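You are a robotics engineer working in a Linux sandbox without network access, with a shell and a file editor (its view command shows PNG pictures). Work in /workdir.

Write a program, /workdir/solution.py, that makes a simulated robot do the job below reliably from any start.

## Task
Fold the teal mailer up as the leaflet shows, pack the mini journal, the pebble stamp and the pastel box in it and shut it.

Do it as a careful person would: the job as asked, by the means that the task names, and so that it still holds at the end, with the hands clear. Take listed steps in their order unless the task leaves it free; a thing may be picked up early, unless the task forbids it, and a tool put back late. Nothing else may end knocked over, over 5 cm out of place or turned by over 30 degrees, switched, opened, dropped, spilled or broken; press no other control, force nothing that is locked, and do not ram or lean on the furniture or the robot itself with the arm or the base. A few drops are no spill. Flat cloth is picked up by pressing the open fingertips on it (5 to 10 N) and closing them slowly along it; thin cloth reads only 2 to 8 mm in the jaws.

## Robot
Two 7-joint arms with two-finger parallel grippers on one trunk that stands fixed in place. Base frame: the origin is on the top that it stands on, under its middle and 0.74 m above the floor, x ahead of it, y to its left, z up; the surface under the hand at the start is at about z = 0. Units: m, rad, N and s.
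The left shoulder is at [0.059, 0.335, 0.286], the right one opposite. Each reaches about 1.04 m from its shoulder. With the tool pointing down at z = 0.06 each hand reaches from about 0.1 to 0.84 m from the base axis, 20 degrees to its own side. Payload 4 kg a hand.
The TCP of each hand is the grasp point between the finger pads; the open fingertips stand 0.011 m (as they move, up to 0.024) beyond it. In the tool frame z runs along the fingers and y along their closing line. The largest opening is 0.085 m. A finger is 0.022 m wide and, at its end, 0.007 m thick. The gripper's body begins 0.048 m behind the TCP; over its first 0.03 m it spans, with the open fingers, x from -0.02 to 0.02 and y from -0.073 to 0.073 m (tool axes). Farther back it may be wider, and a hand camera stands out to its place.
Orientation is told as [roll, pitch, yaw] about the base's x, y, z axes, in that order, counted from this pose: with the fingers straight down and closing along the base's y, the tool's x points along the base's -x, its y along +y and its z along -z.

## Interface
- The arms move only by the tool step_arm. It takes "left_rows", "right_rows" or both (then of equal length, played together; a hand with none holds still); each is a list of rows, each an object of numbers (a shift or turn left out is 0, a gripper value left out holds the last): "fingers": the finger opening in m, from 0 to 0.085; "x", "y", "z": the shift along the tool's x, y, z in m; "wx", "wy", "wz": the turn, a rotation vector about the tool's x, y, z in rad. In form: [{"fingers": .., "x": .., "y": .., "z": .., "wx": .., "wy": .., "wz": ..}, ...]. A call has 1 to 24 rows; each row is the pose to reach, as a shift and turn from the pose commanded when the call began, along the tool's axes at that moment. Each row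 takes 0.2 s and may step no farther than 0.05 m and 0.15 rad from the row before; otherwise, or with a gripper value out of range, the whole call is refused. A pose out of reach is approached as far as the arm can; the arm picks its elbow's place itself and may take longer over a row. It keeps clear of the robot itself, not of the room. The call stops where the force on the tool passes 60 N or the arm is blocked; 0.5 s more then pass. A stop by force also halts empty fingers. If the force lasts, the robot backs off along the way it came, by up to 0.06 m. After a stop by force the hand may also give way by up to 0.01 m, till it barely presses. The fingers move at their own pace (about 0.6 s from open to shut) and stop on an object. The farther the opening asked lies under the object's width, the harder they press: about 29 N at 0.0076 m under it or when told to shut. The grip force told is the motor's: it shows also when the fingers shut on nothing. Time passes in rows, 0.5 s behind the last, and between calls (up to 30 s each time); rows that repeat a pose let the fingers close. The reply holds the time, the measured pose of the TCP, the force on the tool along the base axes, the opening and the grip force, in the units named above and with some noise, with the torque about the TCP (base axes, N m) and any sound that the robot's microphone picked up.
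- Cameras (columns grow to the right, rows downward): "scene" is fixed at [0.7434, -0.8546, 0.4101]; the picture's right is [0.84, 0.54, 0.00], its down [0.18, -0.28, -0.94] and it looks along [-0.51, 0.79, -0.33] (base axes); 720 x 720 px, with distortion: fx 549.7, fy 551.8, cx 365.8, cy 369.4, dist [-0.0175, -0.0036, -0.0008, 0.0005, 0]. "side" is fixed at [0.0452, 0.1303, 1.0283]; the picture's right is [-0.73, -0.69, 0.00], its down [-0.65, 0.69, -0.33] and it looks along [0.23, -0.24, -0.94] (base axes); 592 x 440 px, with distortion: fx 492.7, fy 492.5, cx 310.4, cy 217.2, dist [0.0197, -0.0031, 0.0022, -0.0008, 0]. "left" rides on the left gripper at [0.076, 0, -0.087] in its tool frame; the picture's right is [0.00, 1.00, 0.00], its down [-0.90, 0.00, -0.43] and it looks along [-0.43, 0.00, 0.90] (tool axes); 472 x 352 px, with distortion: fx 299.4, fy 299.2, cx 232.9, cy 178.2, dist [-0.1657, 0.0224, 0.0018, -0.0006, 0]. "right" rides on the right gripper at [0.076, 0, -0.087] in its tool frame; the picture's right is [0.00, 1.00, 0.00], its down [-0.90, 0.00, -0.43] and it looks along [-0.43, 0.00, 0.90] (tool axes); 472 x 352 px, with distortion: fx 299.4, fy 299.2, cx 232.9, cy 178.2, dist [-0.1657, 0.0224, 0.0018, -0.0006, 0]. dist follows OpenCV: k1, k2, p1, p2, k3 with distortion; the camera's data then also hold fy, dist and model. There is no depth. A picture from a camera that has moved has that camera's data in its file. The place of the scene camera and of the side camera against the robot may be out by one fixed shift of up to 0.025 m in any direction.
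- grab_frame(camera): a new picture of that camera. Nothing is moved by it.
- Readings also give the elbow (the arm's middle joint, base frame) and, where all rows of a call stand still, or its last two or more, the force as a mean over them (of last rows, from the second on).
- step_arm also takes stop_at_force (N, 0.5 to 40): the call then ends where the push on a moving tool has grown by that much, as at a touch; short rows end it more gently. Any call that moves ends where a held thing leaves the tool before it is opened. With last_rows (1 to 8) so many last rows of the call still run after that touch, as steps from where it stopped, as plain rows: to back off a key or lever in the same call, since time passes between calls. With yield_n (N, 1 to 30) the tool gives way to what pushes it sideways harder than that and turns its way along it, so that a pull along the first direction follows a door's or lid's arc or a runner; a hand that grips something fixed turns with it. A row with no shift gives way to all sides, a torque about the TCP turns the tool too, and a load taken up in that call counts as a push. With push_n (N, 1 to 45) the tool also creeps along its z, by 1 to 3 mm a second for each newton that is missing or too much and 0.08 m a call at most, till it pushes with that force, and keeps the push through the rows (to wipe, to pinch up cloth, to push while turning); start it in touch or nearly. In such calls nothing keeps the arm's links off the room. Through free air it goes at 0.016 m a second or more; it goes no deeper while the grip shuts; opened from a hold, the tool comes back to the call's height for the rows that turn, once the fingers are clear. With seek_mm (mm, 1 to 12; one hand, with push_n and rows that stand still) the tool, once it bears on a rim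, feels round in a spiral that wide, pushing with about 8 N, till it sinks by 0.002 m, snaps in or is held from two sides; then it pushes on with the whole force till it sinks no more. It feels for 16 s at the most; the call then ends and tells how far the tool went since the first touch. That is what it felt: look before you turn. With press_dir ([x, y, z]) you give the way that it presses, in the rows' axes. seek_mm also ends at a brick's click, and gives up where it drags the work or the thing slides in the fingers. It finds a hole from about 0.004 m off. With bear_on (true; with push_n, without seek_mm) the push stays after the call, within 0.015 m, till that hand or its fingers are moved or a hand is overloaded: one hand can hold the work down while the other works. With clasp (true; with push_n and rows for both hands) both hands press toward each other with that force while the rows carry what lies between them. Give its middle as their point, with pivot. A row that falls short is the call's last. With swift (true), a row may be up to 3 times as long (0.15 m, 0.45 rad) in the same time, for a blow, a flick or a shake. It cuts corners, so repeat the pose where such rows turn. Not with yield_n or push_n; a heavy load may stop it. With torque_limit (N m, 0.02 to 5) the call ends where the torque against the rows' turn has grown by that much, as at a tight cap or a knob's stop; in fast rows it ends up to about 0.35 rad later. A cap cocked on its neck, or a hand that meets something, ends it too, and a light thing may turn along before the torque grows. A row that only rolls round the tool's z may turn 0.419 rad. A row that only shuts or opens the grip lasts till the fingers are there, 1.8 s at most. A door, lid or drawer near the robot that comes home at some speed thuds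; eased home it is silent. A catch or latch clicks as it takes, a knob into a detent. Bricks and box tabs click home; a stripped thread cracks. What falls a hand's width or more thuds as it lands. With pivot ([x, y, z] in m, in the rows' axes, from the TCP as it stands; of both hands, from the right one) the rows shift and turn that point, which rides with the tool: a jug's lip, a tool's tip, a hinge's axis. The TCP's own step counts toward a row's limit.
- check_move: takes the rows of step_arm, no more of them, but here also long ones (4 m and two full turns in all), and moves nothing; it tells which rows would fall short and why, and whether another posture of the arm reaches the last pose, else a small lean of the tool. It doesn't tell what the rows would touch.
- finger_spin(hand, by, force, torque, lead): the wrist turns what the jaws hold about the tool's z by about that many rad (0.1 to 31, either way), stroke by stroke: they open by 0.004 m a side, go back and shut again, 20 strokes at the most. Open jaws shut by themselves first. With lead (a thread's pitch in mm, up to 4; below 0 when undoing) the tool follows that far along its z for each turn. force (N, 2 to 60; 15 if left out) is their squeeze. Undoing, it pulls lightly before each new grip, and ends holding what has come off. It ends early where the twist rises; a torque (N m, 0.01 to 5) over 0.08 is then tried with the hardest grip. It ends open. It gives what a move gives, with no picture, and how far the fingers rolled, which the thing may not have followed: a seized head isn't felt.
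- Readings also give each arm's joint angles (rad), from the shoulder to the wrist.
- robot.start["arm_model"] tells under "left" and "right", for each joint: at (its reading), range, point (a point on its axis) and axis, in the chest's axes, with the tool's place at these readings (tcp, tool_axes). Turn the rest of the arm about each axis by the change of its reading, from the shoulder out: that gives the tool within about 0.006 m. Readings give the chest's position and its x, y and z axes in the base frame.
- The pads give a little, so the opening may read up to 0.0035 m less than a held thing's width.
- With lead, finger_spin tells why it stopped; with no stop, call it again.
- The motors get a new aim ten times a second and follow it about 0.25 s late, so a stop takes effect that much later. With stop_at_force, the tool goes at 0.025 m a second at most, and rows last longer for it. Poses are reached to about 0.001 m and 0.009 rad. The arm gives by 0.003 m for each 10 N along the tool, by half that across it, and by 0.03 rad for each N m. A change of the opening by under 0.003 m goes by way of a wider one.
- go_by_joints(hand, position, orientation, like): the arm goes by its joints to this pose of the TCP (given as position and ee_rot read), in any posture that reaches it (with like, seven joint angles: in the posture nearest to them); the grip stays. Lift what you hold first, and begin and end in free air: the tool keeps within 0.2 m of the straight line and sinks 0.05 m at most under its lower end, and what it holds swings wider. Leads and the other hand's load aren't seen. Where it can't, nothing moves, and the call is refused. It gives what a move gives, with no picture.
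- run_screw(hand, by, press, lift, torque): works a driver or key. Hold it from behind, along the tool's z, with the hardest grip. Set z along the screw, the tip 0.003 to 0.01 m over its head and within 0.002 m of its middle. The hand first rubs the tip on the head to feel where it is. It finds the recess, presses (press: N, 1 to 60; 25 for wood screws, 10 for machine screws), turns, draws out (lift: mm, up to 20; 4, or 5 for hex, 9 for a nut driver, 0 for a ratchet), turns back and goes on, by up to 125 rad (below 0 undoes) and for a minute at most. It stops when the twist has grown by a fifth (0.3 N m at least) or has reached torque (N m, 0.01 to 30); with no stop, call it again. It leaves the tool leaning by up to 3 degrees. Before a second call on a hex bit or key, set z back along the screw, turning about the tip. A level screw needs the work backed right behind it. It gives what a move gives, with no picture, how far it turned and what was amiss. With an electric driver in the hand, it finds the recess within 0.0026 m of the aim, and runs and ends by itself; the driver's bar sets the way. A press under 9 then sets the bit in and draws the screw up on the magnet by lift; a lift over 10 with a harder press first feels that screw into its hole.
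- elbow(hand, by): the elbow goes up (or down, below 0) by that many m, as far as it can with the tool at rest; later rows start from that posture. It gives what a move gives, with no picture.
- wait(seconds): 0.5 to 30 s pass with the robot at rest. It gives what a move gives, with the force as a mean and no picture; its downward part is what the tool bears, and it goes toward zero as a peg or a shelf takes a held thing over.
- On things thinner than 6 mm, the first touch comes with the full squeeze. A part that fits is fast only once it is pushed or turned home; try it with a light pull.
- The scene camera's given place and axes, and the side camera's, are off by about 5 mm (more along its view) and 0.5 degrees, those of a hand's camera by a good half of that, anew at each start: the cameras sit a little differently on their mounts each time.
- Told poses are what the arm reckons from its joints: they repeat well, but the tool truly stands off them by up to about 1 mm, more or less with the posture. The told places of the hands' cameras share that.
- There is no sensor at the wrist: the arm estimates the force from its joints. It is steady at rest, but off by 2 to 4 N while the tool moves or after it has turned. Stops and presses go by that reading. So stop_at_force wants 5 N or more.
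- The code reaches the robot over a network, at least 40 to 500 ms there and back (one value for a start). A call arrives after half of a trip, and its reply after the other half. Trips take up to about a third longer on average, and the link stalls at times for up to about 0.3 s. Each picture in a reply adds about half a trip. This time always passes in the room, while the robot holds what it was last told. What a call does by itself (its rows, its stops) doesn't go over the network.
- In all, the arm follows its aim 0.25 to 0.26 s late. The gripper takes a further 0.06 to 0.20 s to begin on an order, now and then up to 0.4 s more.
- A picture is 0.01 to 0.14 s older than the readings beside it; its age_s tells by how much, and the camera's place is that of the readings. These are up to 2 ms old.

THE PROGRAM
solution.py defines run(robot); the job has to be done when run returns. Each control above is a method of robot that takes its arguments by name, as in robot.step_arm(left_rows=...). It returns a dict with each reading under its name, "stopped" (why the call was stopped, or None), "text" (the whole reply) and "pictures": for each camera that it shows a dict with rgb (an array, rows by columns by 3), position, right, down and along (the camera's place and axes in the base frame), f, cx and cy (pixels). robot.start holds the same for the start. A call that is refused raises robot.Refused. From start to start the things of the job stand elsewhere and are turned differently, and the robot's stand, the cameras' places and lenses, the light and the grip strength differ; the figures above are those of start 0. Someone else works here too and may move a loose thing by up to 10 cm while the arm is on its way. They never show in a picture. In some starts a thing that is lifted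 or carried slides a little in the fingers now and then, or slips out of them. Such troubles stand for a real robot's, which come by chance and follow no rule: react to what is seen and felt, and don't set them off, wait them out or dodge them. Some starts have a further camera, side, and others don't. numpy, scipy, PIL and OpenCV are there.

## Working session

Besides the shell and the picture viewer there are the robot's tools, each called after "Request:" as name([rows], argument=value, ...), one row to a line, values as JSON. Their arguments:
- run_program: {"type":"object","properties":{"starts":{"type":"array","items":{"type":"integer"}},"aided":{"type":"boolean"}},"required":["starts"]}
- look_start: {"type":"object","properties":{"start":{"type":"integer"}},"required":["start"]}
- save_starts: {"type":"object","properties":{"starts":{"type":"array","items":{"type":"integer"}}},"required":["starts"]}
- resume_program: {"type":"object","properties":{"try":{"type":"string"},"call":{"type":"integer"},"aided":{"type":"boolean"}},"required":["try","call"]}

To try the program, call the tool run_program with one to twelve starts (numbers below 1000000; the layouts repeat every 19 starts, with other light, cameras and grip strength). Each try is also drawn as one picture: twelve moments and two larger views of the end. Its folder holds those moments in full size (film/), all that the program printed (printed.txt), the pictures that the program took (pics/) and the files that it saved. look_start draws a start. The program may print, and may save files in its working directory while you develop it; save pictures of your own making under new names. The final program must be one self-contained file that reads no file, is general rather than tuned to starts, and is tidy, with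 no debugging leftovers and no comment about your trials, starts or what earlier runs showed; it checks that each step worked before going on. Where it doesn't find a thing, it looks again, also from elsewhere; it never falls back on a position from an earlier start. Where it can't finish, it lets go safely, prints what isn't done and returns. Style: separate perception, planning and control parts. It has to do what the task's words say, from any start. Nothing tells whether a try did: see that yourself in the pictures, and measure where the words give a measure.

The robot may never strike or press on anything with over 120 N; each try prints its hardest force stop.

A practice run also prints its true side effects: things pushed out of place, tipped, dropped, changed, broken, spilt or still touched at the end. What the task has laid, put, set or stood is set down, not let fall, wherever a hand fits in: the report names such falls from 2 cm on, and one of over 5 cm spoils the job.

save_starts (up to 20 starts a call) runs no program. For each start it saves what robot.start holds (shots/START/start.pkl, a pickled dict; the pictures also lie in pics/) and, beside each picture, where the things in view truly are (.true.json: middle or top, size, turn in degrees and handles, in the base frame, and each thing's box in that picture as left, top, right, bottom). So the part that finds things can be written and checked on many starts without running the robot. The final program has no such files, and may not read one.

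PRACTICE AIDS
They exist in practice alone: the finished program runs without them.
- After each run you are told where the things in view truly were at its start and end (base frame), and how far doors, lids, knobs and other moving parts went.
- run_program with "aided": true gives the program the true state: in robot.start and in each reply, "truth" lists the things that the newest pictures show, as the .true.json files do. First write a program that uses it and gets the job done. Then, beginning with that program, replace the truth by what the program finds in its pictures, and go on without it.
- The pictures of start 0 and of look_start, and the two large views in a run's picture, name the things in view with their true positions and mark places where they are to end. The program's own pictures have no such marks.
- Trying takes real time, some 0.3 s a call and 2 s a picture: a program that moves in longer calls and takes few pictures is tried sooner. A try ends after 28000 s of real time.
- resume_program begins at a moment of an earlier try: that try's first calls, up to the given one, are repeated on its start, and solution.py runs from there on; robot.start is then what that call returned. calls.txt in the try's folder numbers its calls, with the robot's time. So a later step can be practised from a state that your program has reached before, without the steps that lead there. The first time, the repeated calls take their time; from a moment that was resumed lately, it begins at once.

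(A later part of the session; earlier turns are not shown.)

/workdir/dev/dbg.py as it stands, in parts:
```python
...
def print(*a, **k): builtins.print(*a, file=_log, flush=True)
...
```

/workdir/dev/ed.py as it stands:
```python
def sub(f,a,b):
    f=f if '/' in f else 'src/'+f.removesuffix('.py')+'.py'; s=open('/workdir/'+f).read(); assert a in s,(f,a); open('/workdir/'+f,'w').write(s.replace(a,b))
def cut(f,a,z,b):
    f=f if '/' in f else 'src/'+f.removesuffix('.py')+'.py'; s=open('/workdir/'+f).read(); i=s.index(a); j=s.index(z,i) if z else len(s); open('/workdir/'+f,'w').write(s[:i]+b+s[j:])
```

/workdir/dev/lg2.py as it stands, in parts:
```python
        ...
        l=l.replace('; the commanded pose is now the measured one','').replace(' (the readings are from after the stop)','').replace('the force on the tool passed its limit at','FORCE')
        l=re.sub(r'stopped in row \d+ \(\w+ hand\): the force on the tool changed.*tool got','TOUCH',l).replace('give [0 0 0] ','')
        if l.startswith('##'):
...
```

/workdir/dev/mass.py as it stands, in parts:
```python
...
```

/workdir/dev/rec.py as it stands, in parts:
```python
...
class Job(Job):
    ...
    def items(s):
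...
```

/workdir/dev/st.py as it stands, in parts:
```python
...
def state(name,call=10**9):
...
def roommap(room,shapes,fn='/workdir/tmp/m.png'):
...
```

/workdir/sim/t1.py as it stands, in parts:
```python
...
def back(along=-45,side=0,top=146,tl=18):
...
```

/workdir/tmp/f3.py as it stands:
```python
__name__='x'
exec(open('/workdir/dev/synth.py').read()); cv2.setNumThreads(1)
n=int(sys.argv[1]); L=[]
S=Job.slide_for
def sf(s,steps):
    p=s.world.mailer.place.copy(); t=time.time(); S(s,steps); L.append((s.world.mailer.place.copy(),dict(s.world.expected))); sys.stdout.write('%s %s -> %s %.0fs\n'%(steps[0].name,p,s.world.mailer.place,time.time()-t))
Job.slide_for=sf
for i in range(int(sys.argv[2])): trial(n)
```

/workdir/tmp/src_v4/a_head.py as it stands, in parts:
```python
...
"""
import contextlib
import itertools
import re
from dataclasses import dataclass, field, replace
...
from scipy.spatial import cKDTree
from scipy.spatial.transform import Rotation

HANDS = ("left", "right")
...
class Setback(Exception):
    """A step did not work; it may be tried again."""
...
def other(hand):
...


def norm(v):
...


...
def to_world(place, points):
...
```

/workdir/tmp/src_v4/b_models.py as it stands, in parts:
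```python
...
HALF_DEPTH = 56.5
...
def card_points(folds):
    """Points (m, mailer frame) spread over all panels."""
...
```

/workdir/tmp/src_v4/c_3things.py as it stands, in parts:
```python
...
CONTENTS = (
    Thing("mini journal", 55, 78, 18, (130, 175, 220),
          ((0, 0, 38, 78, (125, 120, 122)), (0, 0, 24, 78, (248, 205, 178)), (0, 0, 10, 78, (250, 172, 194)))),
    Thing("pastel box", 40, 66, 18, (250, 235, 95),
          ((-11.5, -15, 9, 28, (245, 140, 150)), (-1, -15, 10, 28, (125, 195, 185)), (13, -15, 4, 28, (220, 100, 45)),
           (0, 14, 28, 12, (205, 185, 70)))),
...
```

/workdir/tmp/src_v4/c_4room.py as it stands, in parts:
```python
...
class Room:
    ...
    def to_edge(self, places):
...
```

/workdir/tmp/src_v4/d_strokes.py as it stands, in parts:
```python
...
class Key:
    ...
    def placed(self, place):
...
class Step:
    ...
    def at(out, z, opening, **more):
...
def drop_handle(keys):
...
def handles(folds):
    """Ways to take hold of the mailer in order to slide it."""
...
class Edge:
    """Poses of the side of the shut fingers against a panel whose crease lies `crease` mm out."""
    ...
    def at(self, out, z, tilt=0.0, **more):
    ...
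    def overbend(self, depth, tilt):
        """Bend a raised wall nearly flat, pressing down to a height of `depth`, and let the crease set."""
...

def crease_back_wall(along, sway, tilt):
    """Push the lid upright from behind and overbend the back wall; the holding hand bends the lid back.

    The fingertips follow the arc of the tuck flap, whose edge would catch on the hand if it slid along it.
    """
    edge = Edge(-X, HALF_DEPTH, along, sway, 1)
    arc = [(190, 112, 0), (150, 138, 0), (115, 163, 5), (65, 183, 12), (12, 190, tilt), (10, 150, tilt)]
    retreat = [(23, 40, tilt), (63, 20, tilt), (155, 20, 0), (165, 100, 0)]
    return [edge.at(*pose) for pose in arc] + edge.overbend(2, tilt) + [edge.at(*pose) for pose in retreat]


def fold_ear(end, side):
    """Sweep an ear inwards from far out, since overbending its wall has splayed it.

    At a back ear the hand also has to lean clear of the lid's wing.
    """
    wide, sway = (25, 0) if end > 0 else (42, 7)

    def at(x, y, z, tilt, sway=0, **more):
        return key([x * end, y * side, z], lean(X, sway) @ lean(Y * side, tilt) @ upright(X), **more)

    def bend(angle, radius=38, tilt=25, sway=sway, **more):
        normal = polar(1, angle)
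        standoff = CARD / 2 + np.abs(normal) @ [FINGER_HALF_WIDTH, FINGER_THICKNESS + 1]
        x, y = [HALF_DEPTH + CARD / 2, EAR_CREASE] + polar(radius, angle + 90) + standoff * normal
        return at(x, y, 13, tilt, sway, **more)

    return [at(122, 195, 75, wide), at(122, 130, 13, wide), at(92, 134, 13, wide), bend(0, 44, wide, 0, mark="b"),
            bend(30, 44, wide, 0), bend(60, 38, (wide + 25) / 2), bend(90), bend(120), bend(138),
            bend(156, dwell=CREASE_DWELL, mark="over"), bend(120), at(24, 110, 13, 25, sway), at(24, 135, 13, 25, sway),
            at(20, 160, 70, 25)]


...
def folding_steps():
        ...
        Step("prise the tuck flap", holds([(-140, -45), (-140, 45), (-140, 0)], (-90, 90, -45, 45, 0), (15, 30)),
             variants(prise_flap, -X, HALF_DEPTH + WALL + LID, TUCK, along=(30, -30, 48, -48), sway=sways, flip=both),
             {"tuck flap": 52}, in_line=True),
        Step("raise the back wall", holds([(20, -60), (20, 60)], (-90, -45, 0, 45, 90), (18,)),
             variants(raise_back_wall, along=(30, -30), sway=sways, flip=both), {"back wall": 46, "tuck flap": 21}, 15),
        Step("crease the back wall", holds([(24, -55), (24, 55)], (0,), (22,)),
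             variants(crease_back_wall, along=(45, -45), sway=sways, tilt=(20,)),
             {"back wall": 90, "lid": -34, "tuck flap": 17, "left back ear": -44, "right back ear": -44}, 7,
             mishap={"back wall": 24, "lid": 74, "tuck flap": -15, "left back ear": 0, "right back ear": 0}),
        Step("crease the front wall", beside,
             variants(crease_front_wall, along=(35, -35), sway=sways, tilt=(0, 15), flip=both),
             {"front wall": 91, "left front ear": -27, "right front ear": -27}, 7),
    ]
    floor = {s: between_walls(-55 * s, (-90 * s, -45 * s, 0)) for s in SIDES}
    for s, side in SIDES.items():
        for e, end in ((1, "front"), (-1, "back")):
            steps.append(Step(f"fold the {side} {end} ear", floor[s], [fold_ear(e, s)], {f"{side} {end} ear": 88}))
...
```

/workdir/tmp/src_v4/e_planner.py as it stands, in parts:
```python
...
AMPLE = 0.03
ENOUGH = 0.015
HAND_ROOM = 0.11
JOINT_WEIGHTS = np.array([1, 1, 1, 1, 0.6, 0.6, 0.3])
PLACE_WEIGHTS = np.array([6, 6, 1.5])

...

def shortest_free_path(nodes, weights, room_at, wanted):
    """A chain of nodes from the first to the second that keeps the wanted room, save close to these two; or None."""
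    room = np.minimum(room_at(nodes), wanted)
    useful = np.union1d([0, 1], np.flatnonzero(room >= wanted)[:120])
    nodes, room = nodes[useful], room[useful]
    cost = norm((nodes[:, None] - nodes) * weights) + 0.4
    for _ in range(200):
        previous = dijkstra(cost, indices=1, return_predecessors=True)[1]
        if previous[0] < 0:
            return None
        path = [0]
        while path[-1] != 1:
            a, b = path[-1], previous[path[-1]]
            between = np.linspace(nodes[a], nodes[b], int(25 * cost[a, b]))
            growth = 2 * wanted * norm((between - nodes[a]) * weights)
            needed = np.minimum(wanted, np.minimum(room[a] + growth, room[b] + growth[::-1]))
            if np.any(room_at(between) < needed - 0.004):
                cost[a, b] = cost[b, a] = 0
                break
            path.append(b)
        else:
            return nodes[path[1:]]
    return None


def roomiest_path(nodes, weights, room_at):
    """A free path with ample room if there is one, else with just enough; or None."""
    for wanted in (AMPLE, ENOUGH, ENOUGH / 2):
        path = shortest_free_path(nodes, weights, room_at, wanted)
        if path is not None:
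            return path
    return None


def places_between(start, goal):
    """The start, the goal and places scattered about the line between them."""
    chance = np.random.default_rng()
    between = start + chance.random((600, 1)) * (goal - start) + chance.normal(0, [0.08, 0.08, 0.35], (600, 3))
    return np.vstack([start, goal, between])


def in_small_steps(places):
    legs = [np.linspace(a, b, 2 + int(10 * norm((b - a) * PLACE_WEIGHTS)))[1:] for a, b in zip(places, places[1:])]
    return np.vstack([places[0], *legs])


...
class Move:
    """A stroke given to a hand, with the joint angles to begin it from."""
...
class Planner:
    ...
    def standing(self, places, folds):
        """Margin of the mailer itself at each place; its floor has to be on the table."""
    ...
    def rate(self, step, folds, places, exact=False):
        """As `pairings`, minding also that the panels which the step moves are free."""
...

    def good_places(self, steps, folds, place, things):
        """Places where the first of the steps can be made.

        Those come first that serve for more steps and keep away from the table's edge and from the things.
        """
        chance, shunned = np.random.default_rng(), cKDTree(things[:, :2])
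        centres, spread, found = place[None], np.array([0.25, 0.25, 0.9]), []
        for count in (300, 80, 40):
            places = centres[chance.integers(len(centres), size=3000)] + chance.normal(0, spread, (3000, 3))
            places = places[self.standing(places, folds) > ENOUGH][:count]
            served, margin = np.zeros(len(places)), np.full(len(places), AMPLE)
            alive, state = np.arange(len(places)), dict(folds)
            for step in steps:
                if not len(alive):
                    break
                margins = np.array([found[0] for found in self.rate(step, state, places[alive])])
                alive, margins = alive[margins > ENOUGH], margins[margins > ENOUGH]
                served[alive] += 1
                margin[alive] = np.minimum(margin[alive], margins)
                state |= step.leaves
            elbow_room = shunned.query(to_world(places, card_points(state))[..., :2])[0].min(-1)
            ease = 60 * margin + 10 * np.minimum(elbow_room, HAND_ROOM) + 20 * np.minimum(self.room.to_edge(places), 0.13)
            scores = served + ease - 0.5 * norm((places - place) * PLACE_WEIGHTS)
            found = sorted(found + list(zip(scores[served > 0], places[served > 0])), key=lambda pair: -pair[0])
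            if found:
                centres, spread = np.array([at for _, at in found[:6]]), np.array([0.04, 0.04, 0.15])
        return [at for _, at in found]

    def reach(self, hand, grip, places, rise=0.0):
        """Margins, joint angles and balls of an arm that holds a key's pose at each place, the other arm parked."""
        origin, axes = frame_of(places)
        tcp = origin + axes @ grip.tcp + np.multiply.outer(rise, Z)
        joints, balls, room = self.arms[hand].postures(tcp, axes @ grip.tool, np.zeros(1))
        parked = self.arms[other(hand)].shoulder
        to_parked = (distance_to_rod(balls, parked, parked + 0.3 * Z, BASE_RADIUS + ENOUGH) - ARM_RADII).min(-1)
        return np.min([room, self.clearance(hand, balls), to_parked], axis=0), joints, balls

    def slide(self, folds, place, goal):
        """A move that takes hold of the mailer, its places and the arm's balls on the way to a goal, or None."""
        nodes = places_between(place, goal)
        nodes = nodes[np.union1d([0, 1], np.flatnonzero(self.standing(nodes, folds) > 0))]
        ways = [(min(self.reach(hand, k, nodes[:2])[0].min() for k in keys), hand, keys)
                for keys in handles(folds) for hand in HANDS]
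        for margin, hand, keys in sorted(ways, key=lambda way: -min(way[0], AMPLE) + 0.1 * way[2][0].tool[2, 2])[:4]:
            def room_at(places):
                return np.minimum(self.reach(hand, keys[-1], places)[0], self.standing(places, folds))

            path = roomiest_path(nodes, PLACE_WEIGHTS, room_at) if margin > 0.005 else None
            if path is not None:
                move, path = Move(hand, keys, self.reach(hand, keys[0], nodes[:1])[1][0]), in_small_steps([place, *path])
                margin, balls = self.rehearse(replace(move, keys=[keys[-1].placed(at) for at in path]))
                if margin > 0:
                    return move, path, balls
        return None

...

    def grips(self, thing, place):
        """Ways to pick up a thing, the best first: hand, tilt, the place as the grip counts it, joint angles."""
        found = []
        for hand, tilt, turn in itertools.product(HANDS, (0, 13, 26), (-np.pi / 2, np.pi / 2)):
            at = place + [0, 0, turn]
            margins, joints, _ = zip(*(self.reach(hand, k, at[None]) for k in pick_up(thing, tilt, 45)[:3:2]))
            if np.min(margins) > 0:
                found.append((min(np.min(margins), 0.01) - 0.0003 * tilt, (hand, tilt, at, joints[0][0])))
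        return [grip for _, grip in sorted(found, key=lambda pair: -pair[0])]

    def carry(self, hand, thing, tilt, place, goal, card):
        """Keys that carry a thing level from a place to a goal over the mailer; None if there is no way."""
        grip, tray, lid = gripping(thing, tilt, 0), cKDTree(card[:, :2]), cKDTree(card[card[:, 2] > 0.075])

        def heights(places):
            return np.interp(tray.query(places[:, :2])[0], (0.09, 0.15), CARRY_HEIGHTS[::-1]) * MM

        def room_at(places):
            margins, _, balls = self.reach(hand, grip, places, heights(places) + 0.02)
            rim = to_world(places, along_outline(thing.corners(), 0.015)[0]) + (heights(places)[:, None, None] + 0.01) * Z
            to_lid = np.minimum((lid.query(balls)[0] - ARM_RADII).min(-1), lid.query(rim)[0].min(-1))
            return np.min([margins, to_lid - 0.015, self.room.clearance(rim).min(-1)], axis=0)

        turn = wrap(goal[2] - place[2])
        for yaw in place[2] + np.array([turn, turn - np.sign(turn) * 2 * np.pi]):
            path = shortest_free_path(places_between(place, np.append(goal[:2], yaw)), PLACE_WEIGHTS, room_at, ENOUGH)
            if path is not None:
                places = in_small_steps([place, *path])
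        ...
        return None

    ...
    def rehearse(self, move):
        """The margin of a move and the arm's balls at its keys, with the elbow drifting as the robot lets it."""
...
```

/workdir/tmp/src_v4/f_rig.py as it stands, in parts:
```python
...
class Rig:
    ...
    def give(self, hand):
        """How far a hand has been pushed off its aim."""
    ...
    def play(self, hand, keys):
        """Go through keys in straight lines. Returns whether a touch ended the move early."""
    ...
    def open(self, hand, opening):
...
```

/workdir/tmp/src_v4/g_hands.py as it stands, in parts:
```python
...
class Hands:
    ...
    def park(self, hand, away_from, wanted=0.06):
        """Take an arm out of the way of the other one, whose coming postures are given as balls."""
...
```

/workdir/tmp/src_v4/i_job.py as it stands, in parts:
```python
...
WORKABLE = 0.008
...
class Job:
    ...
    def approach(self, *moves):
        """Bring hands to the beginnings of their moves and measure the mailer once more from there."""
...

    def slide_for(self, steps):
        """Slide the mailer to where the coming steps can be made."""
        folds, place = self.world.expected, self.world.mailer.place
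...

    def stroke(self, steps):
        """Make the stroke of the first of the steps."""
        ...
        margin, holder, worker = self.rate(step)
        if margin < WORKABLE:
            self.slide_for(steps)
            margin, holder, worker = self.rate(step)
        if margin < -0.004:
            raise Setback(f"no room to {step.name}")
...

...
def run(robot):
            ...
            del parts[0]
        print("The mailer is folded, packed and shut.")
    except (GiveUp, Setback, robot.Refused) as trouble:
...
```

```bash
cd /workdir && cat > tmp/e.py <<'E'
exec(open('/workdir/dev/ed.py').read())
cut('d_strokes','def crease_back_wall','def fold_ear','''def crease_back_wall(along, sway, tilt):
    """Push the lid upright from behind and overbend the back wall; the holding hand bends the lid back.

    The hand rises with the tuck flap, whose edge would catch on the wrist if it slid along it.
    """
    edge = Edge(-X, HALF_DEPTH, along, sway, 1)
    way_in = [(190, 110, 0), (182, 10, 5), (138, 5, tilt + 2), (95, 38, tilt + 2), (45, 52, tilt), (18, 48, tilt)]
    retreat = [(23, 40, tilt), (63, 20, tilt), (155, 20, 0), (165, 100, 0)]
    return [edge.at(*pose) for pose in way_in] + edge.overbend(2, tilt) + [edge.at(*pose) for pose in retreat]


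''')
cut('e_planner','def shortest_free_path','def roomiest_path','''def shortest_free_path(nodes, weights, room_at, wanted):
    """A chain of nodes from the first to the second that keeps the wanted room, save close to these two; or None."""
    room = np.minimum(room_at(nodes), wanted)
    useful = np.union1d([0, 1], np.flatnonzero(room >= wanted))
    nodes, room = nodes[useful], room[useful]
    lengths = cdist(nodes * weights, nodes * weights)

    @functools.cache
    def free(a, b):
        shares = np.linspace(0, 1, 10 + int(25 * lengths[a, b]))
        growth = 2 * wanted * lengths[a, b] * shares
        needed = np.minimum(wanted, np.minimum(room[a] + growth, room[b] + growth[::-1]))
        return np.all(room_at(nodes[a] + np.outer(shares, nodes[b] - nodes[a])) >= needed - 0.004)

    linked = lengths <= np.sort(lengths)[:, :15][:, -1:]
    linked[:2, :120] = True
    graph = sparse.csr_matrix((lengths + 0.4) * (linked | linked.T))
    for _ in range(400):
        previous, path = dijkstra(graph, indices=1, return_predecessors=True)[1], [0]
        if previous[0] < 0:
            break
        while path[-1] != 1 and free(path[-1], previous[path[-1]]):
            path.append(previous[path[-1]])
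        if path[-1] == 1:
            return nodes[straightened(path, free)[1:]]
        graph[path[-1], previous[path[-1]]] = graph[previous[path[-1]], path[-1]] = np.inf
    return None


def straightened(path, free):
    """A path without the nodes that it can do without."""
    kept = path[:1]
    while kept[-1] != path[-1]:
        kept.append(next(node for node in reversed(path) if free(kept[-1], node)))
    return kept


''')
cut('e_planner','def places_between','def in_small_steps','''def places_between(start, goal, count):
    """The start, the goal and places scattered about the line between them."""
    chance = np.random.default_rng()
    between = start + chance.random((count, 1)) * (goal - start) + chance.normal(0, [0.08, 0.08, 0.4], (count, 3))
    return np.vstack([start, goal, between])


''')
sub('e_planner','''            path = shortest_free_path(places_between(place, np.append(goal[:2], yaw)), PLACE_WEIGHTS, room_at, ENOUGH)
''','''            nodes = places_between(place, np.append(goal[:2], yaw), 600)
            path = shortest_free_path(nodes, PLACE_WEIGHTS, room_at, ENOUGH)
''')
cut('e_planner','    def slide(self','    def grips(self','''    def track_to(self, folds, place, goals):
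        """Places along which the mailer can slide to one of the goals; none if there is no way."""
        for goal in goals[:3] + goals[3:40:4]:
            nodes = places_between(place, goal, 5000)
            nodes = nodes[np.union1d([0, 1], np.flatnonzero(self.standing(nodes, folds) > ENOUGH / 2)[:1000])]
            path = roomiest_path(nodes, PLACE_WEIGHTS, lambda places: self.standing(places, folds))
            if path is not None:
                return in_small_steps([place, *path])[1:]
        return []

    def slide(self, folds, places):
        """The move that takes hold of the mailer to slide it farthest along the places, how far, and its balls."""
        ways = []
        for keys, hand in itertools.product(handles(folds), HANDS):
            margins, joints, _ = zip(*(self.reach(hand, k, places) for k in keys))
            at_ends, jumps = np.min(margins, axis=0), np.abs(np.diff(joints[-1], axis=0)).max(1) > 2.0
            margin = np.minimum(np.minimum.accumulate(margins[-1] - np.r_[0, jumps]), np.minimum(at_ends, at_ends[0]))
            last = max(np.flatnonzero(margin > 0.005), default=0)
            ease = min(margin[last], AMPLE) - 0.1 * keys[0].tool[2, 2]
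            ways.append((last, ease, Move(hand, keys, joints[0][0])))
        for last, _, move in sorted(ways, key=lambda way: way[:2], reverse=True):
            margin, balls = self.rehearse(replace(move, keys=[move.keys[-1].placed(at) for at in places[:last + 1]]))
            if last and margin > 0:
                return move, last, balls
        raise Setback("no hand can slide the mailer")

''')
sub('a_head','import contextlib\n','import contextlib\nimport functools\n')
sub('a_head','from scipy.spatial.transform','from scipy.spatial.distance import cdist\nfrom scipy.spatial.transform')
cut('i_job','    def slide_for(self','    def stroke(self','''    def slide_along(self, track):
        """Slide the mailer along places as far as one grip goes. Gives those that are left."""
        move, count, balls = self.planner.slide(self.world.expected, np.vstack([self.world.mailer.place, track]))
        self.hands.park(other(move.hand), balls)
        self.approach(move)
        self.rig.play(move.hand, self.placed(move.keys))
        for places in np.split(track[:count], range(6, count, 6)):
            self.rig.play(move.hand, [replace(move.keys[-1], dwell=0).placed(at) for at in places])
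            self.world.mailer.place = places[-1]
            if norm(self.rig.give(move.hand)) > 0.01:
                count = len(track)
                break
        self.rig.play(move.hand, self.placed(drop_handle(move.keys)))
        self.eyes.track()
        return track[count:]

    def slide_for(self, steps):
        """Slide the mailer to where the coming steps can be made."""
        folds, place = self.world.expected, self.world.mailer.place
        things = [at for thing, at in self.last_seen.items() if thing not in self.packed]
        if self.world.room.board is not None and len(self.packed) < len(CONTENTS):
            things += list(to_world(self.world.room.board, np.outer([-0.1, 0, 0.1], Y)))
        goals = self.planner.good_places(steps, folds, place, np.reshape(things, (-1, 3))) if handles(folds) else []
        track = self.planner.track_to(folds, place, goals)
        while len(track):
            track = self.slide_along(track)

''')
E
python3 tmp/e.py; python3 --version; export OMP_NUM_THREADS=1 OPENBLAS_NUM_THREADS=1; (QUICK=1 timeout 560 python3 tmp/f3.py 1 3 > tmp/o1.txt 2>&1 &  QUICK=1 timeout 560 python3 tmp/f3.py 1 3 > tmp/o2.txt 2>&1; wait); cat tmp/o1.txt tmp/o2.txt | sed 's/survey 0s .0. 0. 0..//; s/The mailer is folded, packed and shut./OK/; s/ the / /; s/\[[^]]*\] ->//'
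```

```text
Python 3.13.15
raise back wall  [ 0.037 -0.117 -6.077] 3s
crease back wall  [ 0.037 -0.117 -6.077] 1s
crease back wall  [ 0.23  -0.075 -5.521] 4s
crease front wall  [ 0.201 -0.084 -5.457] 3s
fold right front ear  [ 0.257  0.277 -6.694] 6s
fold left front ear  [ 0.084  0.144 -5.436] 4s
roll left inner wall  [ 0.11  -0.099 -4.234] 6s
square front wall  [ 0.162 -0.1   -4.306] 3s
fold right lid wing  [ 0.178 -0.096 -4.817] 2s
shut lid  [ 0.196 -0.089 -4.788] 3s
1 (24 L31).(10 L4).[0.11 18].[0.00 0]<Attempt 1 failed: no room to crease back wall>[0.20 31].[0.03 3].[0.36 -70]..[0.22 72]......[0.24 68].....[0.05 -4].[0.02 -29]...PPP[0.02 1].<OK> sim 1516s cpu 65s {'stand': (5, 'pack/row/1414')}
raise back wall  [ 0.033 -0.215 -6.021] 4s
raise back wall  [-0.008 -0.232 -5.617] 3s
crease back wall  [-0.008 -0.232 -5.617] 49s
fold right front ear  [ 0.252  0.267 -0.407] 10s
fold left front ear  [ 0.237 -0.088  0.796] 5s
prise right inner wall  [ 0.192 -0.059  6.092] 3s
fold right lid wing  [ 0.19  -0.115  1.388] 5s
shut lid  [ 0.203 -0.095  1.499] 2s
1 (24 L31).(10 L4).[0.14 21]<Attempt 1 failed: no room to raise back wall>[0.04 23].[0.00 0]..[0.56 -61]..[0.35 68].......[0.05 -56].....[0.06 90]...PPP[0.02 6].<OK> sim 1408s cpu 108s {}
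raise back wall  [ 0.039 -0.109 -5.957] 3s
crease back wall  [ 0.039 -0.109 -5.957] 1s
crease back wall  [ 0.226 -0.087 -5.615] 4s
fold right front ear  [ 0.226 -0.087 -5.615] 60s
fold right front ear  [ 0.245  0.245 -6.646] 4s
fold left front ear  [ 0.231 -0.042 -5.73 ] 3s
roll right inner wall  [ 0.203  0.159 -6.82 ] 4s
fold left lid wing  [ 0.236 -0.082 -5.711] 3s
1 (24 L31).(10 L4).[0.11 25].[0.00 0]<Attempt 1 failed: no room to crease back wall>[0.19 19]..[0.00 0]<Attempt 1 failed: no room to fold the right front ear>[0.33 -59]..[0.29 52]..........[0.20 -62]...[0.24 63]..PPP.<OK> sim 1375s cpu 105s {}
raise back wall  [ 0.053 -0.211 -6.148] 3s
crease front wall  [ 0.132 -0.181 -0.314] 4s
fold right front ear  [ 0.132 -0.181 -0.314] 52s
fold right front ear  [ 0.132 -0.181 -0.314] 52s
fold right front ear  [ 0.244  0.249 -0.298] 30s
fold left front ear  [ 0.255 -0.065  0.705] 5s
square front wall  [ 0.181 -0.103  1.432] 3s
shut lid  [ 0.19  -0.073  1.574] 3s
1 (24 L31).(10 L4).[0.12 14]..[0.08 -25].[0.00 0]<Attempt 1 failed: no room to fold right front ear>[0.00 0]<Attempt 2 failed: no room to fold the right front ear>[0.44 0]..[0.31 57]...........[0.08 41]....PPP[0.03 8].<OK> sim 1411s cpu 179s {'stand': (5, 'pack/row/1303')}
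raise back wall  [ 0.063 -0.22   0.049] 3s
crease back wall  [ 0.222 -0.1    0.637] 6s
fold right front ear  [ 0.25   0.26  -0.244] 6s
fold left front ear  [ 0.22  -0.097  0.68 ] 6s
prise right inner wall  [ 0.199 -0.049  6.11 ] 4s
fold right lid wing  [ 0.181 -0.128  1.343] 5s
shut lid  [ 0.178 -0.136  1.654] 2s
1 (24 L31).(10 L4).[0.12 9].[0.20 33]..[0.36 -50]..[0.36 52].......[0.05 -48].....[0.08 86]...PPP[0.01 17].<OK> sim 1424s cpu 54s {}
raise back wall  [ 0.034 -0.116 -6.018] 3s
crease back wall  [ 0.23  -0.066 -5.53 ] 4s
crease front wall  [ 0.281  0.334 -6.635] 6s
fold left front ear  [ 0.229 -0.094 -5.511] 5s
prise right inner wall  [ 0.172 -0.037 -0.302] 4s
fold right lid wing  [ 0.169 -0.103 -4.795] 5s
shut lid  [ 0.188 -0.093 -4.701] 2s
1 (24 L31).(10 L4).[0.11 21].[0.20 27].[0.40 -63]...[0.43 64].......[0.08 -61].....[0.07 102]...PPP[0.02 5].<OK> sim 1468s cpu 52s {}
```

```bash
cd /workdir && cat > tmp/f2.py <<'E'
exec(open('/workdir/dev/st.py').read())
P,r=state('033_start533',346); folds=r['expected']; print(folds)
a=np.array([.226,-.087,.668]); b=np.array([.245,.245,-.363])
for i in range(4):
    t=time.time(); nodes=places_between(a,b,5000); s=P.standing(nodes,folds); print([(s>w).sum() for w in(.03,.015,.0075,.002)],s[:2],'%.1fs'%(time.time()-t),end=' ')
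    nodes=nodes[np.union1d([0,1],np.flatnonzero(s>.002)[:1000])]
    for w in(.015,.0075,.002):
        t=time.time(); p=shortest_free_path(nodes,PLACE_WEIGHTS,lambda x:P.standing(x,folds),w); print(None if p is None else len(p),'%.1fs'%(time.time()-t),end=' ')
        if p is not None: Q=p
    print()
print(Q); roommap(P.room,[(x,folds) for x in Q])
E
OMP_NUM_THREADS=1 python3 tmp/f2.py
```

```text
{'front wall': 91, 'tuck flap': 17, 'back wall': 90, 'lid': -34, 'left back ear': -44, 'right back ear': -44, 'left front ear': -27, 'right front ear': -27}
[np.int64(47), np.int64(379), np.int64(646), np.int64(899)] [0.011 0.019] 0.5s 3 1.5s 2 0.3s 2 0.2s 
[np.int64(41), np.int64(369), np.int64(636), np.int64(867)] [0.011 0.019] 0.6s 3 1.5s 2 0.4s 2 0.2s 
[np.int64(44), np.int64(398), np.int64(645), np.int64(885)] [0.011 0.019] 0.6s 3 1.6s 2 0.4s 2 0.2s 
[np.int64(44), np.int64(328), np.int64(599), np.int64(824)] [0.011 0.019] 0.6s 3 1.7s 2 0.3s 2 0.2s 
[[ 0.215  0.115 -0.02 ]
 [ 0.245  0.245 -0.363]]
```

View /workdir/tmp/m.png

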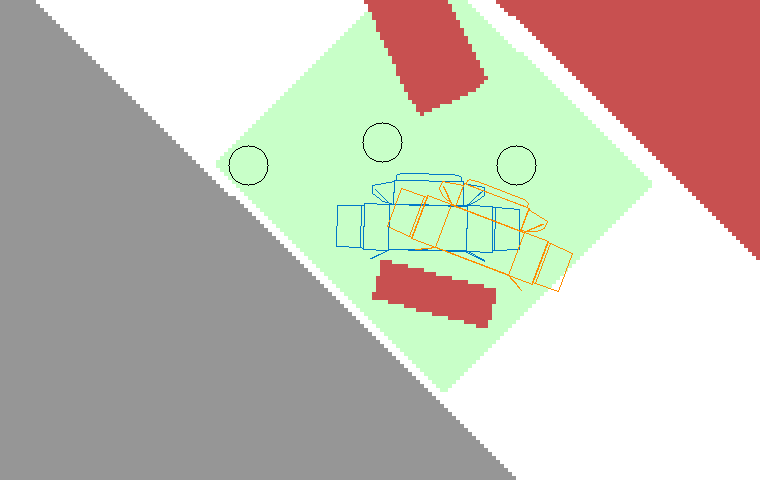

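```bash
cd /workdir && cat > tmp/e.py <<'E'
exec(open('/workdir/dev/ed.py').read())
sub('e_planner','''        for goal in goals[:3] + goals[3:40:4]:
            nodes = places_between(place, goal, 5000)
''','''        while goals:
            nodes = places_between(place, goals[0], 4000)
''')
sub('e_planner','''                return in_small_steps([place, *path])[1:]
''','''                return in_small_steps([place, *path])[1:]
            goals = [goal for goal in goals if norm((goal - goals[0]) * PLACE_WEIGHTS) > 0.7]
''')
sub('e_planner','[:1000])]','[:800])]')
sub('i_job','''        if margin < WORKABLE:
            self.slide_for(steps)
            margin, holder, worker = self.rate(step)
''','''        for wanted in (WORKABLE, WORKABLE / 2, 0):
            if margin < wanted:
                self.slide_for(steps)
                margin, holder, worker = self.rate(step)
''')
sub('d_strokes','''mishap={"back wall": 24, "lid": 74, "tuck flap": -15,''','''mishap={"back wall": 34, "lid": 80, "tuck flap": -35,''')
E
python3 tmp/e.py; export OMP_NUM_THREADS=1 OPENBLAS_NUM_THREADS=1; (QUICK=1 timeout 570 python3 dev/mass.py 1 1 0 2 3 4 5 6 7 8 9 1 > tmp/o1.txt 2>&1 &  QUICK=1 timeout 570 python3 dev/mass.py 1 1 10 11 12 13 14 15 16 17 18 1 > tmp/o2.txt 2>&1; wait); cat tmp/o1.txt tmp/o2.txt | sed 's/survey [0-9]*s .0. 0. 0..//; s/The mailer is folded, packed and shut./OK/; s/([-0-9]* L[0-9]*)//g'
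```

```text
1 ..[0.11 18].[0.19 22]..[0.00 0][0.00 0][0.34 -52]..[0.31 57]...........[0.10 38]....PPP[0.04 10].<OK> sim 1319s cpu 70s {}
0 .......[0.11 16]...............PPP.<OK> sim 1071s cpu 23s {}
2 .[0.13 -48]....[0.02 7]...[0.09 -113]...........[0.09 -42]...PPP.<OK> sim 1271s cpu 36s {}
3 .[0.18 -10].......[0.06 20]...........[0.08 -2]...PPP.<OK> sim 1168s cpu 31s {}
4 .[0.08 37].....[0.19 53]....[0.22 70]............PPP.<OK> sim 1270s cpu 39s {}
5 .[0.05 -32]......[0.03 22]...............PPP.<OK> sim 1132s cpu 31s {}
6 .[0.07 44]....[0.15 52].....[0.12 27].........[0.05 -17]...PPP.<OK> sim 1228s cpu 36s {}
7 ..[0.13 -68]...[0.02 26].....[0.10 -10]..........[0.10 28]..PPP.<OK> sim 1297s cpu 38s {}
8 .[0.04 -31].....................PPP.<OK> sim 1086s cpu 27s {}
9 ..[0.15 -30]......[0.08 77]...........[0.05 48]...PPP.<OK> sim 1200s cpu 28s {}
1 ..[0.14 26][0.01 -3][0.12 16].[0.00 0][0.00 0][0.16 2]..[0.35 -54]..[0.31 48]..........[0.22 -60]...[0.20 70]..PPP.<OK> sim 1403s cpu 53s {}
1 ..[0.11 26]<Attempt 1 failed: no hand can slide the mailer>[0.15 23].[0.00 0][0.00 0]..[0.00 0][0.00 0][0.00 0]<Attempt 1 failed: no room to fold the right front ear>[0.00 0][0.00 0][0.00 0]<Attempt 2 failed: no room to fold the right front ear>[0.00 0][0.00 0][0.00 0]<Attempt 3 failed: no room to fold the right front ear>[0.00 0][0.00 0][0.00 0]<Attempt 4 failed: no room to fold the right front ear>[0.00 0][0.64 -76]..[0.40 74]...........[0.09 39]....PPP[0.04 7].<OK> sim 1444s cpu 153s {}
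10 .[0.11 -42]......[0.07 44][0.08 -11]...[0.10 -6]............PPP.<OK> sim 1260s cpu 40s {}
11 .[0.08 30].....................PPP.<OK> sim 1118s cpu 28s {}
12 ...[0.13 37]...................PPP.<OK> sim 1120s cpu 24s {}
13 ...[0.11 21]...[0.02 -5]................PPP.<OK> sim 1192s cpu 30s {}
14 ...[0.04 0]...................PPP.<OK> sim 1150s cpu 30s {}
15 .[0.06 20].......[0.01 17]...........[0.07 -1]...PPP.<OK> sim 1157s cpu 32s {}
16 ....[0.21 -41]..................PPP.<OK> sim 1182s cpu 25s {}
17 ......[0.06 -2].............[0.04 0]...PPP.<OK> sim 1165s cpu 22s {}
18 .[0.02 63]....[0.12 106].....[0.19 -95].........[0.08 -16]...PPP.<OK> sim 1257s cpu 30s {}
1 ..[0.20 51].[0.28 -8]..[0.44 -54]..[0.41 58]...........[0.08 39]....PPP[0.01 11].<OK> sim 1358s cpu 41s {}
```

```bash
cd /workdir && for s in 553 593 614 675 696 759; do echo == $s; python3 dev/lg2.py runs/033_start$s | grep -E "Attempt|MISM|BAD|^#roll|^#end|failed|NOVIEW" | sed 's/<0[^>]*>//g; s/SLIDE from [^]]*]//; s/SLID to [^]]*]/SLID/; s/stopped in//g; s/BOX [-0-9.]* [-0-9.]* [-0-9.]*//g; s/ inner wall//' | cut -c1-260; done
```

```text
== 553
#roll left c456 m30r lfe=89 H36/20  .shut[-1 -1 -2] w9 heard: click, click P29/12 -9 low=90 lwt=95 liw=85 VT90 
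#roll right c565 m13r H36/21  .shut[-1 -2 -2] w9 heard: click, click P32/10 -13 riw=89 rwt=90 row=90 VT88 
#end c922 min -5 52 z3 yaw6; pas -4 -59 z3 yaw-5; peb -6 -7 z3
== 593
#prise front wall c108 m-68l lever13   SLID t284 m-16r lever10 Attempt 1 failed: no room to prise the front wall 
#prise front wall c122 m-16r lever10  tuck=51  SLID t311 m27r lever17 H37/25  .in w0  row 7 (left hand): FORCE 60 N H36/25 Attempt 2 failed:  row 7 (left hand): FORCE 60 N 
#prise front wall c162  L L VF0 m27r lever17 H36/24  .in[9 -1 2] w0 .lift w0  row 2 (left hand): FORCE 60 N H36/22 Attempt 3 failed:  row 2 (left hand): FORCE 60 N 
#roll left c564 m29r H35/16 .shut w9 heard: click, click P27/9 -12 rbe=77 low=90 lwt=92 lfe=90 liw=87 VT100 
#roll right c671 m28r H36/18  .shut[0 -1 -2] w9 heard: click, click P31/10 -11 riw=88 rwt=92 rfe=90 row=90 VT89 
#end c1034 min -3 52 z3; pas -3 -56 z3; peb -4 -7 z3
== 614
#roll left c473 m29r H35/21  .shut[0 -1 -1] w9 heard: click, click P30/12 -11 lbe=90 low=90 lwt=94 lfe=90 liw=86 VT89 
#roll right c576 m29l H35/13 .shut[1 -1 -2] w9 heard: click, click P30/16 -5 riw=86 row=90 rwt=93 VT88 
#end c954 min -0 54 z3 yaw-0; pas -2 -59 z3 yaw-7; peb -3 -6 z3 yaw-0
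== 675
#roll left c424 m30r H35/19 heard: click, click .shut[0 -1 -1] w10 P29/12 -8 low=90 lwt=95 liw=85 VT89 
#roll right c533 m27l H38/14 rfe=89 heard: click, click .shut[1 0 -1] w10 P30/17 -6 riw=86 rwt=94 row=90 VT90 
#end c871 min 0 53 z3; pas 3 -58 z3 yaw1; peb -10 -6 z3
== 696
#roll left c449 m29r  lbe=89 H36/12 .shut[0 -1 0] w9 heard: click, click P30/15 -6  liw=86 lfe=90 lwt=94 low=90 VT87 
#roll right c554 m29l  H35/20  row=51  heard: click, click .shut[0 0 -1] w9 P30/10 -12  row=90 rwt=94 riw=86  VT90 
#end c885 min -5 54 z3; pas -2 -56 z3; peb -6 -5 z3
== 759
#roll left c466 m28r H37/21 .shut[-1 2 -2] w9 heard: click, click P29/11 -10 lfe=90 low=90 lwt=92 liw=87  VT89 
#roll right c591 m6r  row=52  SLID t1211 m6r H36/15 heard: click, click .shut[0 0 -2] w9 P28/9 -13  row=90 rwt=94 riw=86 VT88 
#end c933 min -5 54 z3 yaw-0; pas -4 -56 z3 yaw-0; peb -14 -5 z3 yaw-0
```

```bash
cd /workdir && cat > tmp/e.py <<'E'
exec(open('/workdir/dev/ed.py').read())
cut('e_planner','    def good_places(self','    def reach(self','''    def merits(self, steps, folds, places, things):
        """How well places suit the steps: how many they serve for, with what margin, how far from edge and things.

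        A place that doesn't serve for the first step gets that step's margin, added to UNFIT.
        """
        served, margin = np.zeros(len(places)), np.full(len(places), AMPLE)
        alive, state = np.arange(len(places)), dict(folds)
        for step in steps:
            if not len(alive):
                break
            margins = np.array([found[0] for found in self.rate(step, state, places[alive])])
            counted = (margins > ENOUGH) | (step is steps[0])
            margin[alive[counted]] = np.minimum(margin[alive], margins)[counted]
            alive = alive[margins > ENOUGH]
            served[alive] += 1
            state |= step.leaves
        elbow_room = cKDTree(things[:, :2]).query(to_world(places, card_points(state))[..., :2])[0].min(-1)
        ease = 60 * margin + 10 * np.minimum(elbow_room, HAND_ROOM) + 20 * np.minimum(self.room.to_edge(places), 0.13)
        return np.where(served > 0, served + ease, UNFIT + 100 * margin)

    def good_places(self, steps, folds, place, things):
        """Places where the first of the steps can be made, the best first."""
        chance = np.random.default_rng()
        for width in (0.25, 0.35, 0.45):
            centres, spread, tried = place[None], width * np.array([1, 1, 3.6]), []
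            for count in (300, 80, 40):
                places = centres[chance.integers(len(centres), size=3000)] + chance.normal(0, spread, (3000, 3))
                places = places[self.standing(places, folds) > ENOUGH][:count]
                if len(places):
                    scores = self.merits(steps, folds, places, things) - 0.5 * norm((places - place) * PLACE_WEIGHTS)
                    tried = sorted(tried + list(zip(scores, places)), key=lambda pair: -pair[0])
                    centres, spread = np.array([at for _, at in tried[:6]]), np.array([0.04, 0.04, 0.15])
            if found := [at for score, at in tried if score > UNFIT / 2]:
                return found
        return []

''')
sub('e_planner','HAND_ROOM = 0.11\n','HAND_ROOM = 0.11\nUNFIT = -1000.0\n')
E
python3 tmp/e.py; export OMP_NUM_THREADS=1 OPENBLAS_NUM_THREADS=1; (QUICK=1 timeout 570 python3 dev/mass.py 5 1 > tmp/o1.txt 2>&1 &  QUICK=1 timeout 570 python3 dev/mass.py 5 1 > tmp/o2.txt 2>&1; wait); cat tmp/o1.txt tmp/o2.txt | sed 's/survey [0-9]*s .0. 0. 0..//; s/The mailer is folded, packed and shut./OK/; s/([-0-9]* L[0-9]*)//g';  python3 dev/lg2.py runs/033_start593 | sed -n 2,8p | cut -c1-400
```

```text
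1 ..[0.10 26].[0.19 24].[0.03 5].[0.13 57]<Attempt 1 failed: no hand can slide the mailer>[0.00 0]<Attempt 2 failed: no hand can slide the mailer>[0.00 0]<Attempt 3 failed: no hand can slide the mailer>[0.00 0]<Attempt 4 failed: no hand can slide the mailer>[0.00 0]<Attempt 5 failed: no hand can slide the mailer><Stopped (too many failed attempts). Not done: fold it up, pack it, shut it.> sim 372s cpu 47s {}
1 ..[0.09 38].[0.16 3]..[0.34 -53]..[0.30 48]..........[0.21 -63]...[0.27 87]..PPP[0.06 -11].<OK> sim 1384s cpu 50s {}
1 ..[0.48 -61]...[0.01 0][0.02 3]...[0.08 -130]....[0.38 -47].....[0.06 0]..[0.03 -37]...PPP[0.04 5].<OK> sim 1510s cpu 58s {}
1 ..[0.12 12][0.11 7].[0.18 26]..[0.36 -58]..[0.32 58]...........[0.09 41]....PPP[0.02 6].<OK> sim 1423s cpu 53s {'stand': (2, 'pack/row/1320')}
1 ..[0.12 15]..[0.13 -19].[0.39 -6]..[0.31 58]...........[0.09 38]....PPP[0.03 7].<OK> sim 1393s cpu 58s {'stand': (2, 'pack/row/1291')}
1 ..[0.10 23].[0.00 0][0.17 20]..[0.00 0][0.00 0][0.00 0]<Attempt 1 failed: no room to fold the right front ear>[0.00 0][0.00 0][0.34 -55]..[0.32 60].......[0.07 -58].....[0.14 -31].[0.17 88]..PPP.<OK> sim 1458s cpu 125s {}
1 ..[0.13 19][0.01 -2]..[0.14 26].[0.38 -53]..[0.31 52]...........[0.04 7].[0.25 -74].[0.23 65]..PPP.<OK> sim 1469s cpu 60s {}
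1 ..[0.11 19].[0.10 -57]<Attempt 1 failed: no hand can slide the mailer>[0.01 -3]<Attempt 2 failed: no hand can slide the mailer>[0.00 0]<Attempt 3 failed: no hand can slide the mailer>[0.00 0]<Attempt 4 failed: no hand can slide the mailer>[0.00 0][0.00 0]<Attempt 5 failed: no hand can slide the mailer><Stopped (too many failed attempts). Not done: fold it up, pack it, shut it.> sim 226s cpu 56s {}
1 ..[0.13 14].[0.21 26]..[0.34 -52]..[0.34 68].......[0.03 -61].....[0.17 -36].[0.18 93]..PPP.<OK> sim 1497s cpu 64s {}
1 ..[0.23 52].[0.31 -10]..[0.00 0][0.17 -93]..[0.05 -36]<Attempt 1 failed: no hand can slide the mailer>[0.00 0]<Attempt 2 failed: no hand can slide the mailer>[0.01 1]<Attempt 3 failed: no hand can slide the mailer>[0.00 0]<Attempt 4 failed: no hand can slide the mailer>[0.00 0]<Attempt 5 failed: no hand can slide the mailer><Stopped (too many failed attempts). Not done: fold it up, pack it, shut it.> sim 582s cpu 83s {}
calibrate True 6 [3.5 -0.8 0.1]  f:journal 0.81 [4.7 -3.8 0. ] f:pastel 0.92 [3. -5. -0.5] f:stamp 0.85 [4.3 -4.1 0. ] f:board 0.67 [4.5 -2.6 -0.5] calibrate True 12 [1.3 -0.7 -0.4]  f:journal 0.88 [1.4 -2.4 0. ] f:pastel 0.88 [-0.4 -0.9 -0.5] f:stamp 0.88 [-0.3 -1.1 0. ] f:board 0.66 [1.4 0.2 -0.5] m-68l lever13 m18l lever6 
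#prise tuck flap c84 m18l lever6 BOX 208 -259 -124.7 H35/12 .in[-14 0 3] w0 .lift[-12 -1 5] w0 tuck=53 BOX 208 -261 -124.2 VT53 
#prise front wall c108 m-68l lever13 SLIDE from [0.206 -0.261 -2.174] BOX 238 -256 -104.8 SLID to [0.238 -0.256 -1.834] t284 m-16r lever10 Attempt 1 failed: no room to prise the front wall 
#prise front wall c122 m-16r lever10 SLIDE from [0.238 -0.256 -1.834] tuck=51 BOX 290 -283 -103.5 SLID to [0.29 -0.283 -1.81 ] t311 m27r lever17 H37/25 BOX 291 -285 -103.4 .in w0 stopped in row 7 (left hand): FORCE 60 N H36/25 Attempt 2 failed: stopped in row 7 (left hand): FORCE 60 N 
#prise front wall c162 BOX 293 -279 -104.8 L L VF0 m27r lever17 H36/24 BOX 294 -280 -105.0 .in[9 -1 2] w0 .lift w0 stopped in row 2 (left hand): FORCE 60 N H36/22 Attempt 3 failed: stopped in row 2 (left hand): FORCE 60 N 
#prise front wall c204 BOX 296 -275 -106.7 L L VF1 m27r lever17 H37/24 BOX 297 -276 -106.8 .in[8 -1 2] w0 .lift[6 -1 4] w0 front=51 BOX 299 -268 -109.2 VT54 
#raise back wall c246 m29l H35/11 tuck=21 back=46 VT46 
```

```bash
cd /workdir && sed -n 150,156p runs/033_start593/calls.txt | cut -c1-200; for d in runs/028_* runs/033_*; do echo -n "${d:14} "; python3 dev/lg2.py $d 2>/dev/null | grep -E "^#prise" | sed 's/<[^>]*>//g; s/SLIDE from [^]]*]//; s/SLID to [^]]*]//' | sed -E 's/#prise (.).* H[0-9]*\/([0-9]*) .*\.in(\[[^]]*\])?.*\.lift(\[[^]]*\])?.*(V[TF]).*/\1 h\2\3\4\5/' | cut -c1-36 | tr '\n' ' '; echo; done
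```

```text
150 330.7 s grab_frame
151 330.8 s grab_frame
152 330.9 s grab_frame
153 331.0 s grab_frame
154 333.7 s step_arm
155 334.7 s step_arm
156 335.7 s step_arm
290 f h19[10 0 3][8 0 5]VT t h10[-12 -1 3][-12 0 4]VT l h26[0 -9 2][0 -4 5]VT r h12[0 12 3][1 6 6]VT 
310 t h15[-8 2 2][-7 1 4]VT f h20[13 1 2][9 1 6]VT 
319 f h11[13 0 2][10 -1 5]VT t h10[-12 0 3][-10 -1 5]VT l h15[0 -10 3][0 -5 5]VT 
342 f h17[13 0 3][10 -1 6]VT t h10[-12 -1 3][-12 -1 3]VT l h26[0 -11 2][0 -5 5]VT 
363 t h12[-13 0 3][-12 0 5]VT f h11[12 1 2][11 0 2]VT l h10[1 -10 3][1 -6 4]VT r h27[1 12 5][1 6 7]VT 
383 f h27[10 2 3][8 3 5]VT t h24[-10 1 2][-8 1 5]VT l h27[0 -12 3][-1 -7 6]VT 
403 t h12[-11 0 3][-11 -2 3]VT #prise front wall c103 m-14r lever12 f h20[12 1 2][8 1 6]VT l h12[0 -12 2][-2 -6 5]VT r h26[1 10 2][0 6 5]VT 
426 f h13[13 0 3][12 0 5]VT t h11[-12 -1 3][-12 0 3]VT l h27[0 -10 3][0 -1 1]VT 
446 f h17[10 -1 2][8 -1 5]VT t h13[-12 0 3][-11 0 5]VT l h15[1 -12 2][1 -5 7]VT 
466 t h13[-14 -1 3][-13 0 5]VT f h12[12 1 2][11 1 3]VT l h13[0 -11 2][0 -6 4]VT 
486 f h10[12 0 2][11 0 4]VT t h11[-13 1 3][-12 0 4]VT l h15[1 -10 2][1 -6 4]VT 
506 f h13[12 0 2][11 0 4]VT t h27[-7 -1 2][-6 -1 3]VT 
533 f h17[9 0 2][7 -1 3]VT t h9[-12 1 3][-10 2 5]VT 
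553 t h11[-14 1 4][-14 1 5]VT f h12[11 0 3][11 0 2]VT l h26[-1 -12 5][0 -7 6]VT r h16[-1 5 2][-2 4 2]VT 
573 f h28[10 2 3][8 3 5]VT t h15[-13 0 3][-12 -1 6]VT 
593 t h12[-14 0 3][-12 -1 5]VT #prise front wall c108 m-68l lever13 #prise front wall c122 m-16r lever10 #prise front wall c162 BOX 293 -279  f h24[8 -1 2][6 -1 4]VT l h21[0 -11 2][0 -7 5]VT r h15[0 8 3][0 1 0]VT 
614 t h16[-8 1 3][-8 1 4]VT f h20[13 1 3][8 2 8]VT l h27[0 -11 3][0 -1 0]VT r h13[0 11 2][0 5 5]VT 
634 f h27[9 3 2][7 2 5]VT t h10[-13 1 3][-12 1 4]VT 
655 #prise front wall c78 m28l lever15 B f h22[13 -1 3][9 -1 7]VT t h12[-12 -1 3][-11 -1 5]VT 
675 t h12[-13 0 2][-12 0 5]VT f h11[12 0 2][10 -1 2]VT l h27[0 -12 4][0 -7 6]VT r h12[0 9 2][0 6 4]VT 
696 f h12[14 0 3][12 0 6]VT t h28[-6 -1 2][-6 -1 3]VT l h14[1 -12 2][1 -3 4]VT r h27[0 9 2][0 5 5]VT 
716 f h16[12 0 3][10 0 6]VT t h10[-10 -2 2][-9 -2 2]VT 
738 f h26[7 2 2][6 2 4]VT t h20[-8 1 3][-7 1 4]VT 
759 f h18[8 -3 2][8 -3 3]VT t h25[-11 0 2][-8 -1 6]VT l h12[0 -11 2][0 -6 5]VT r h22[0 10 2][-1 5 5]VT 
```

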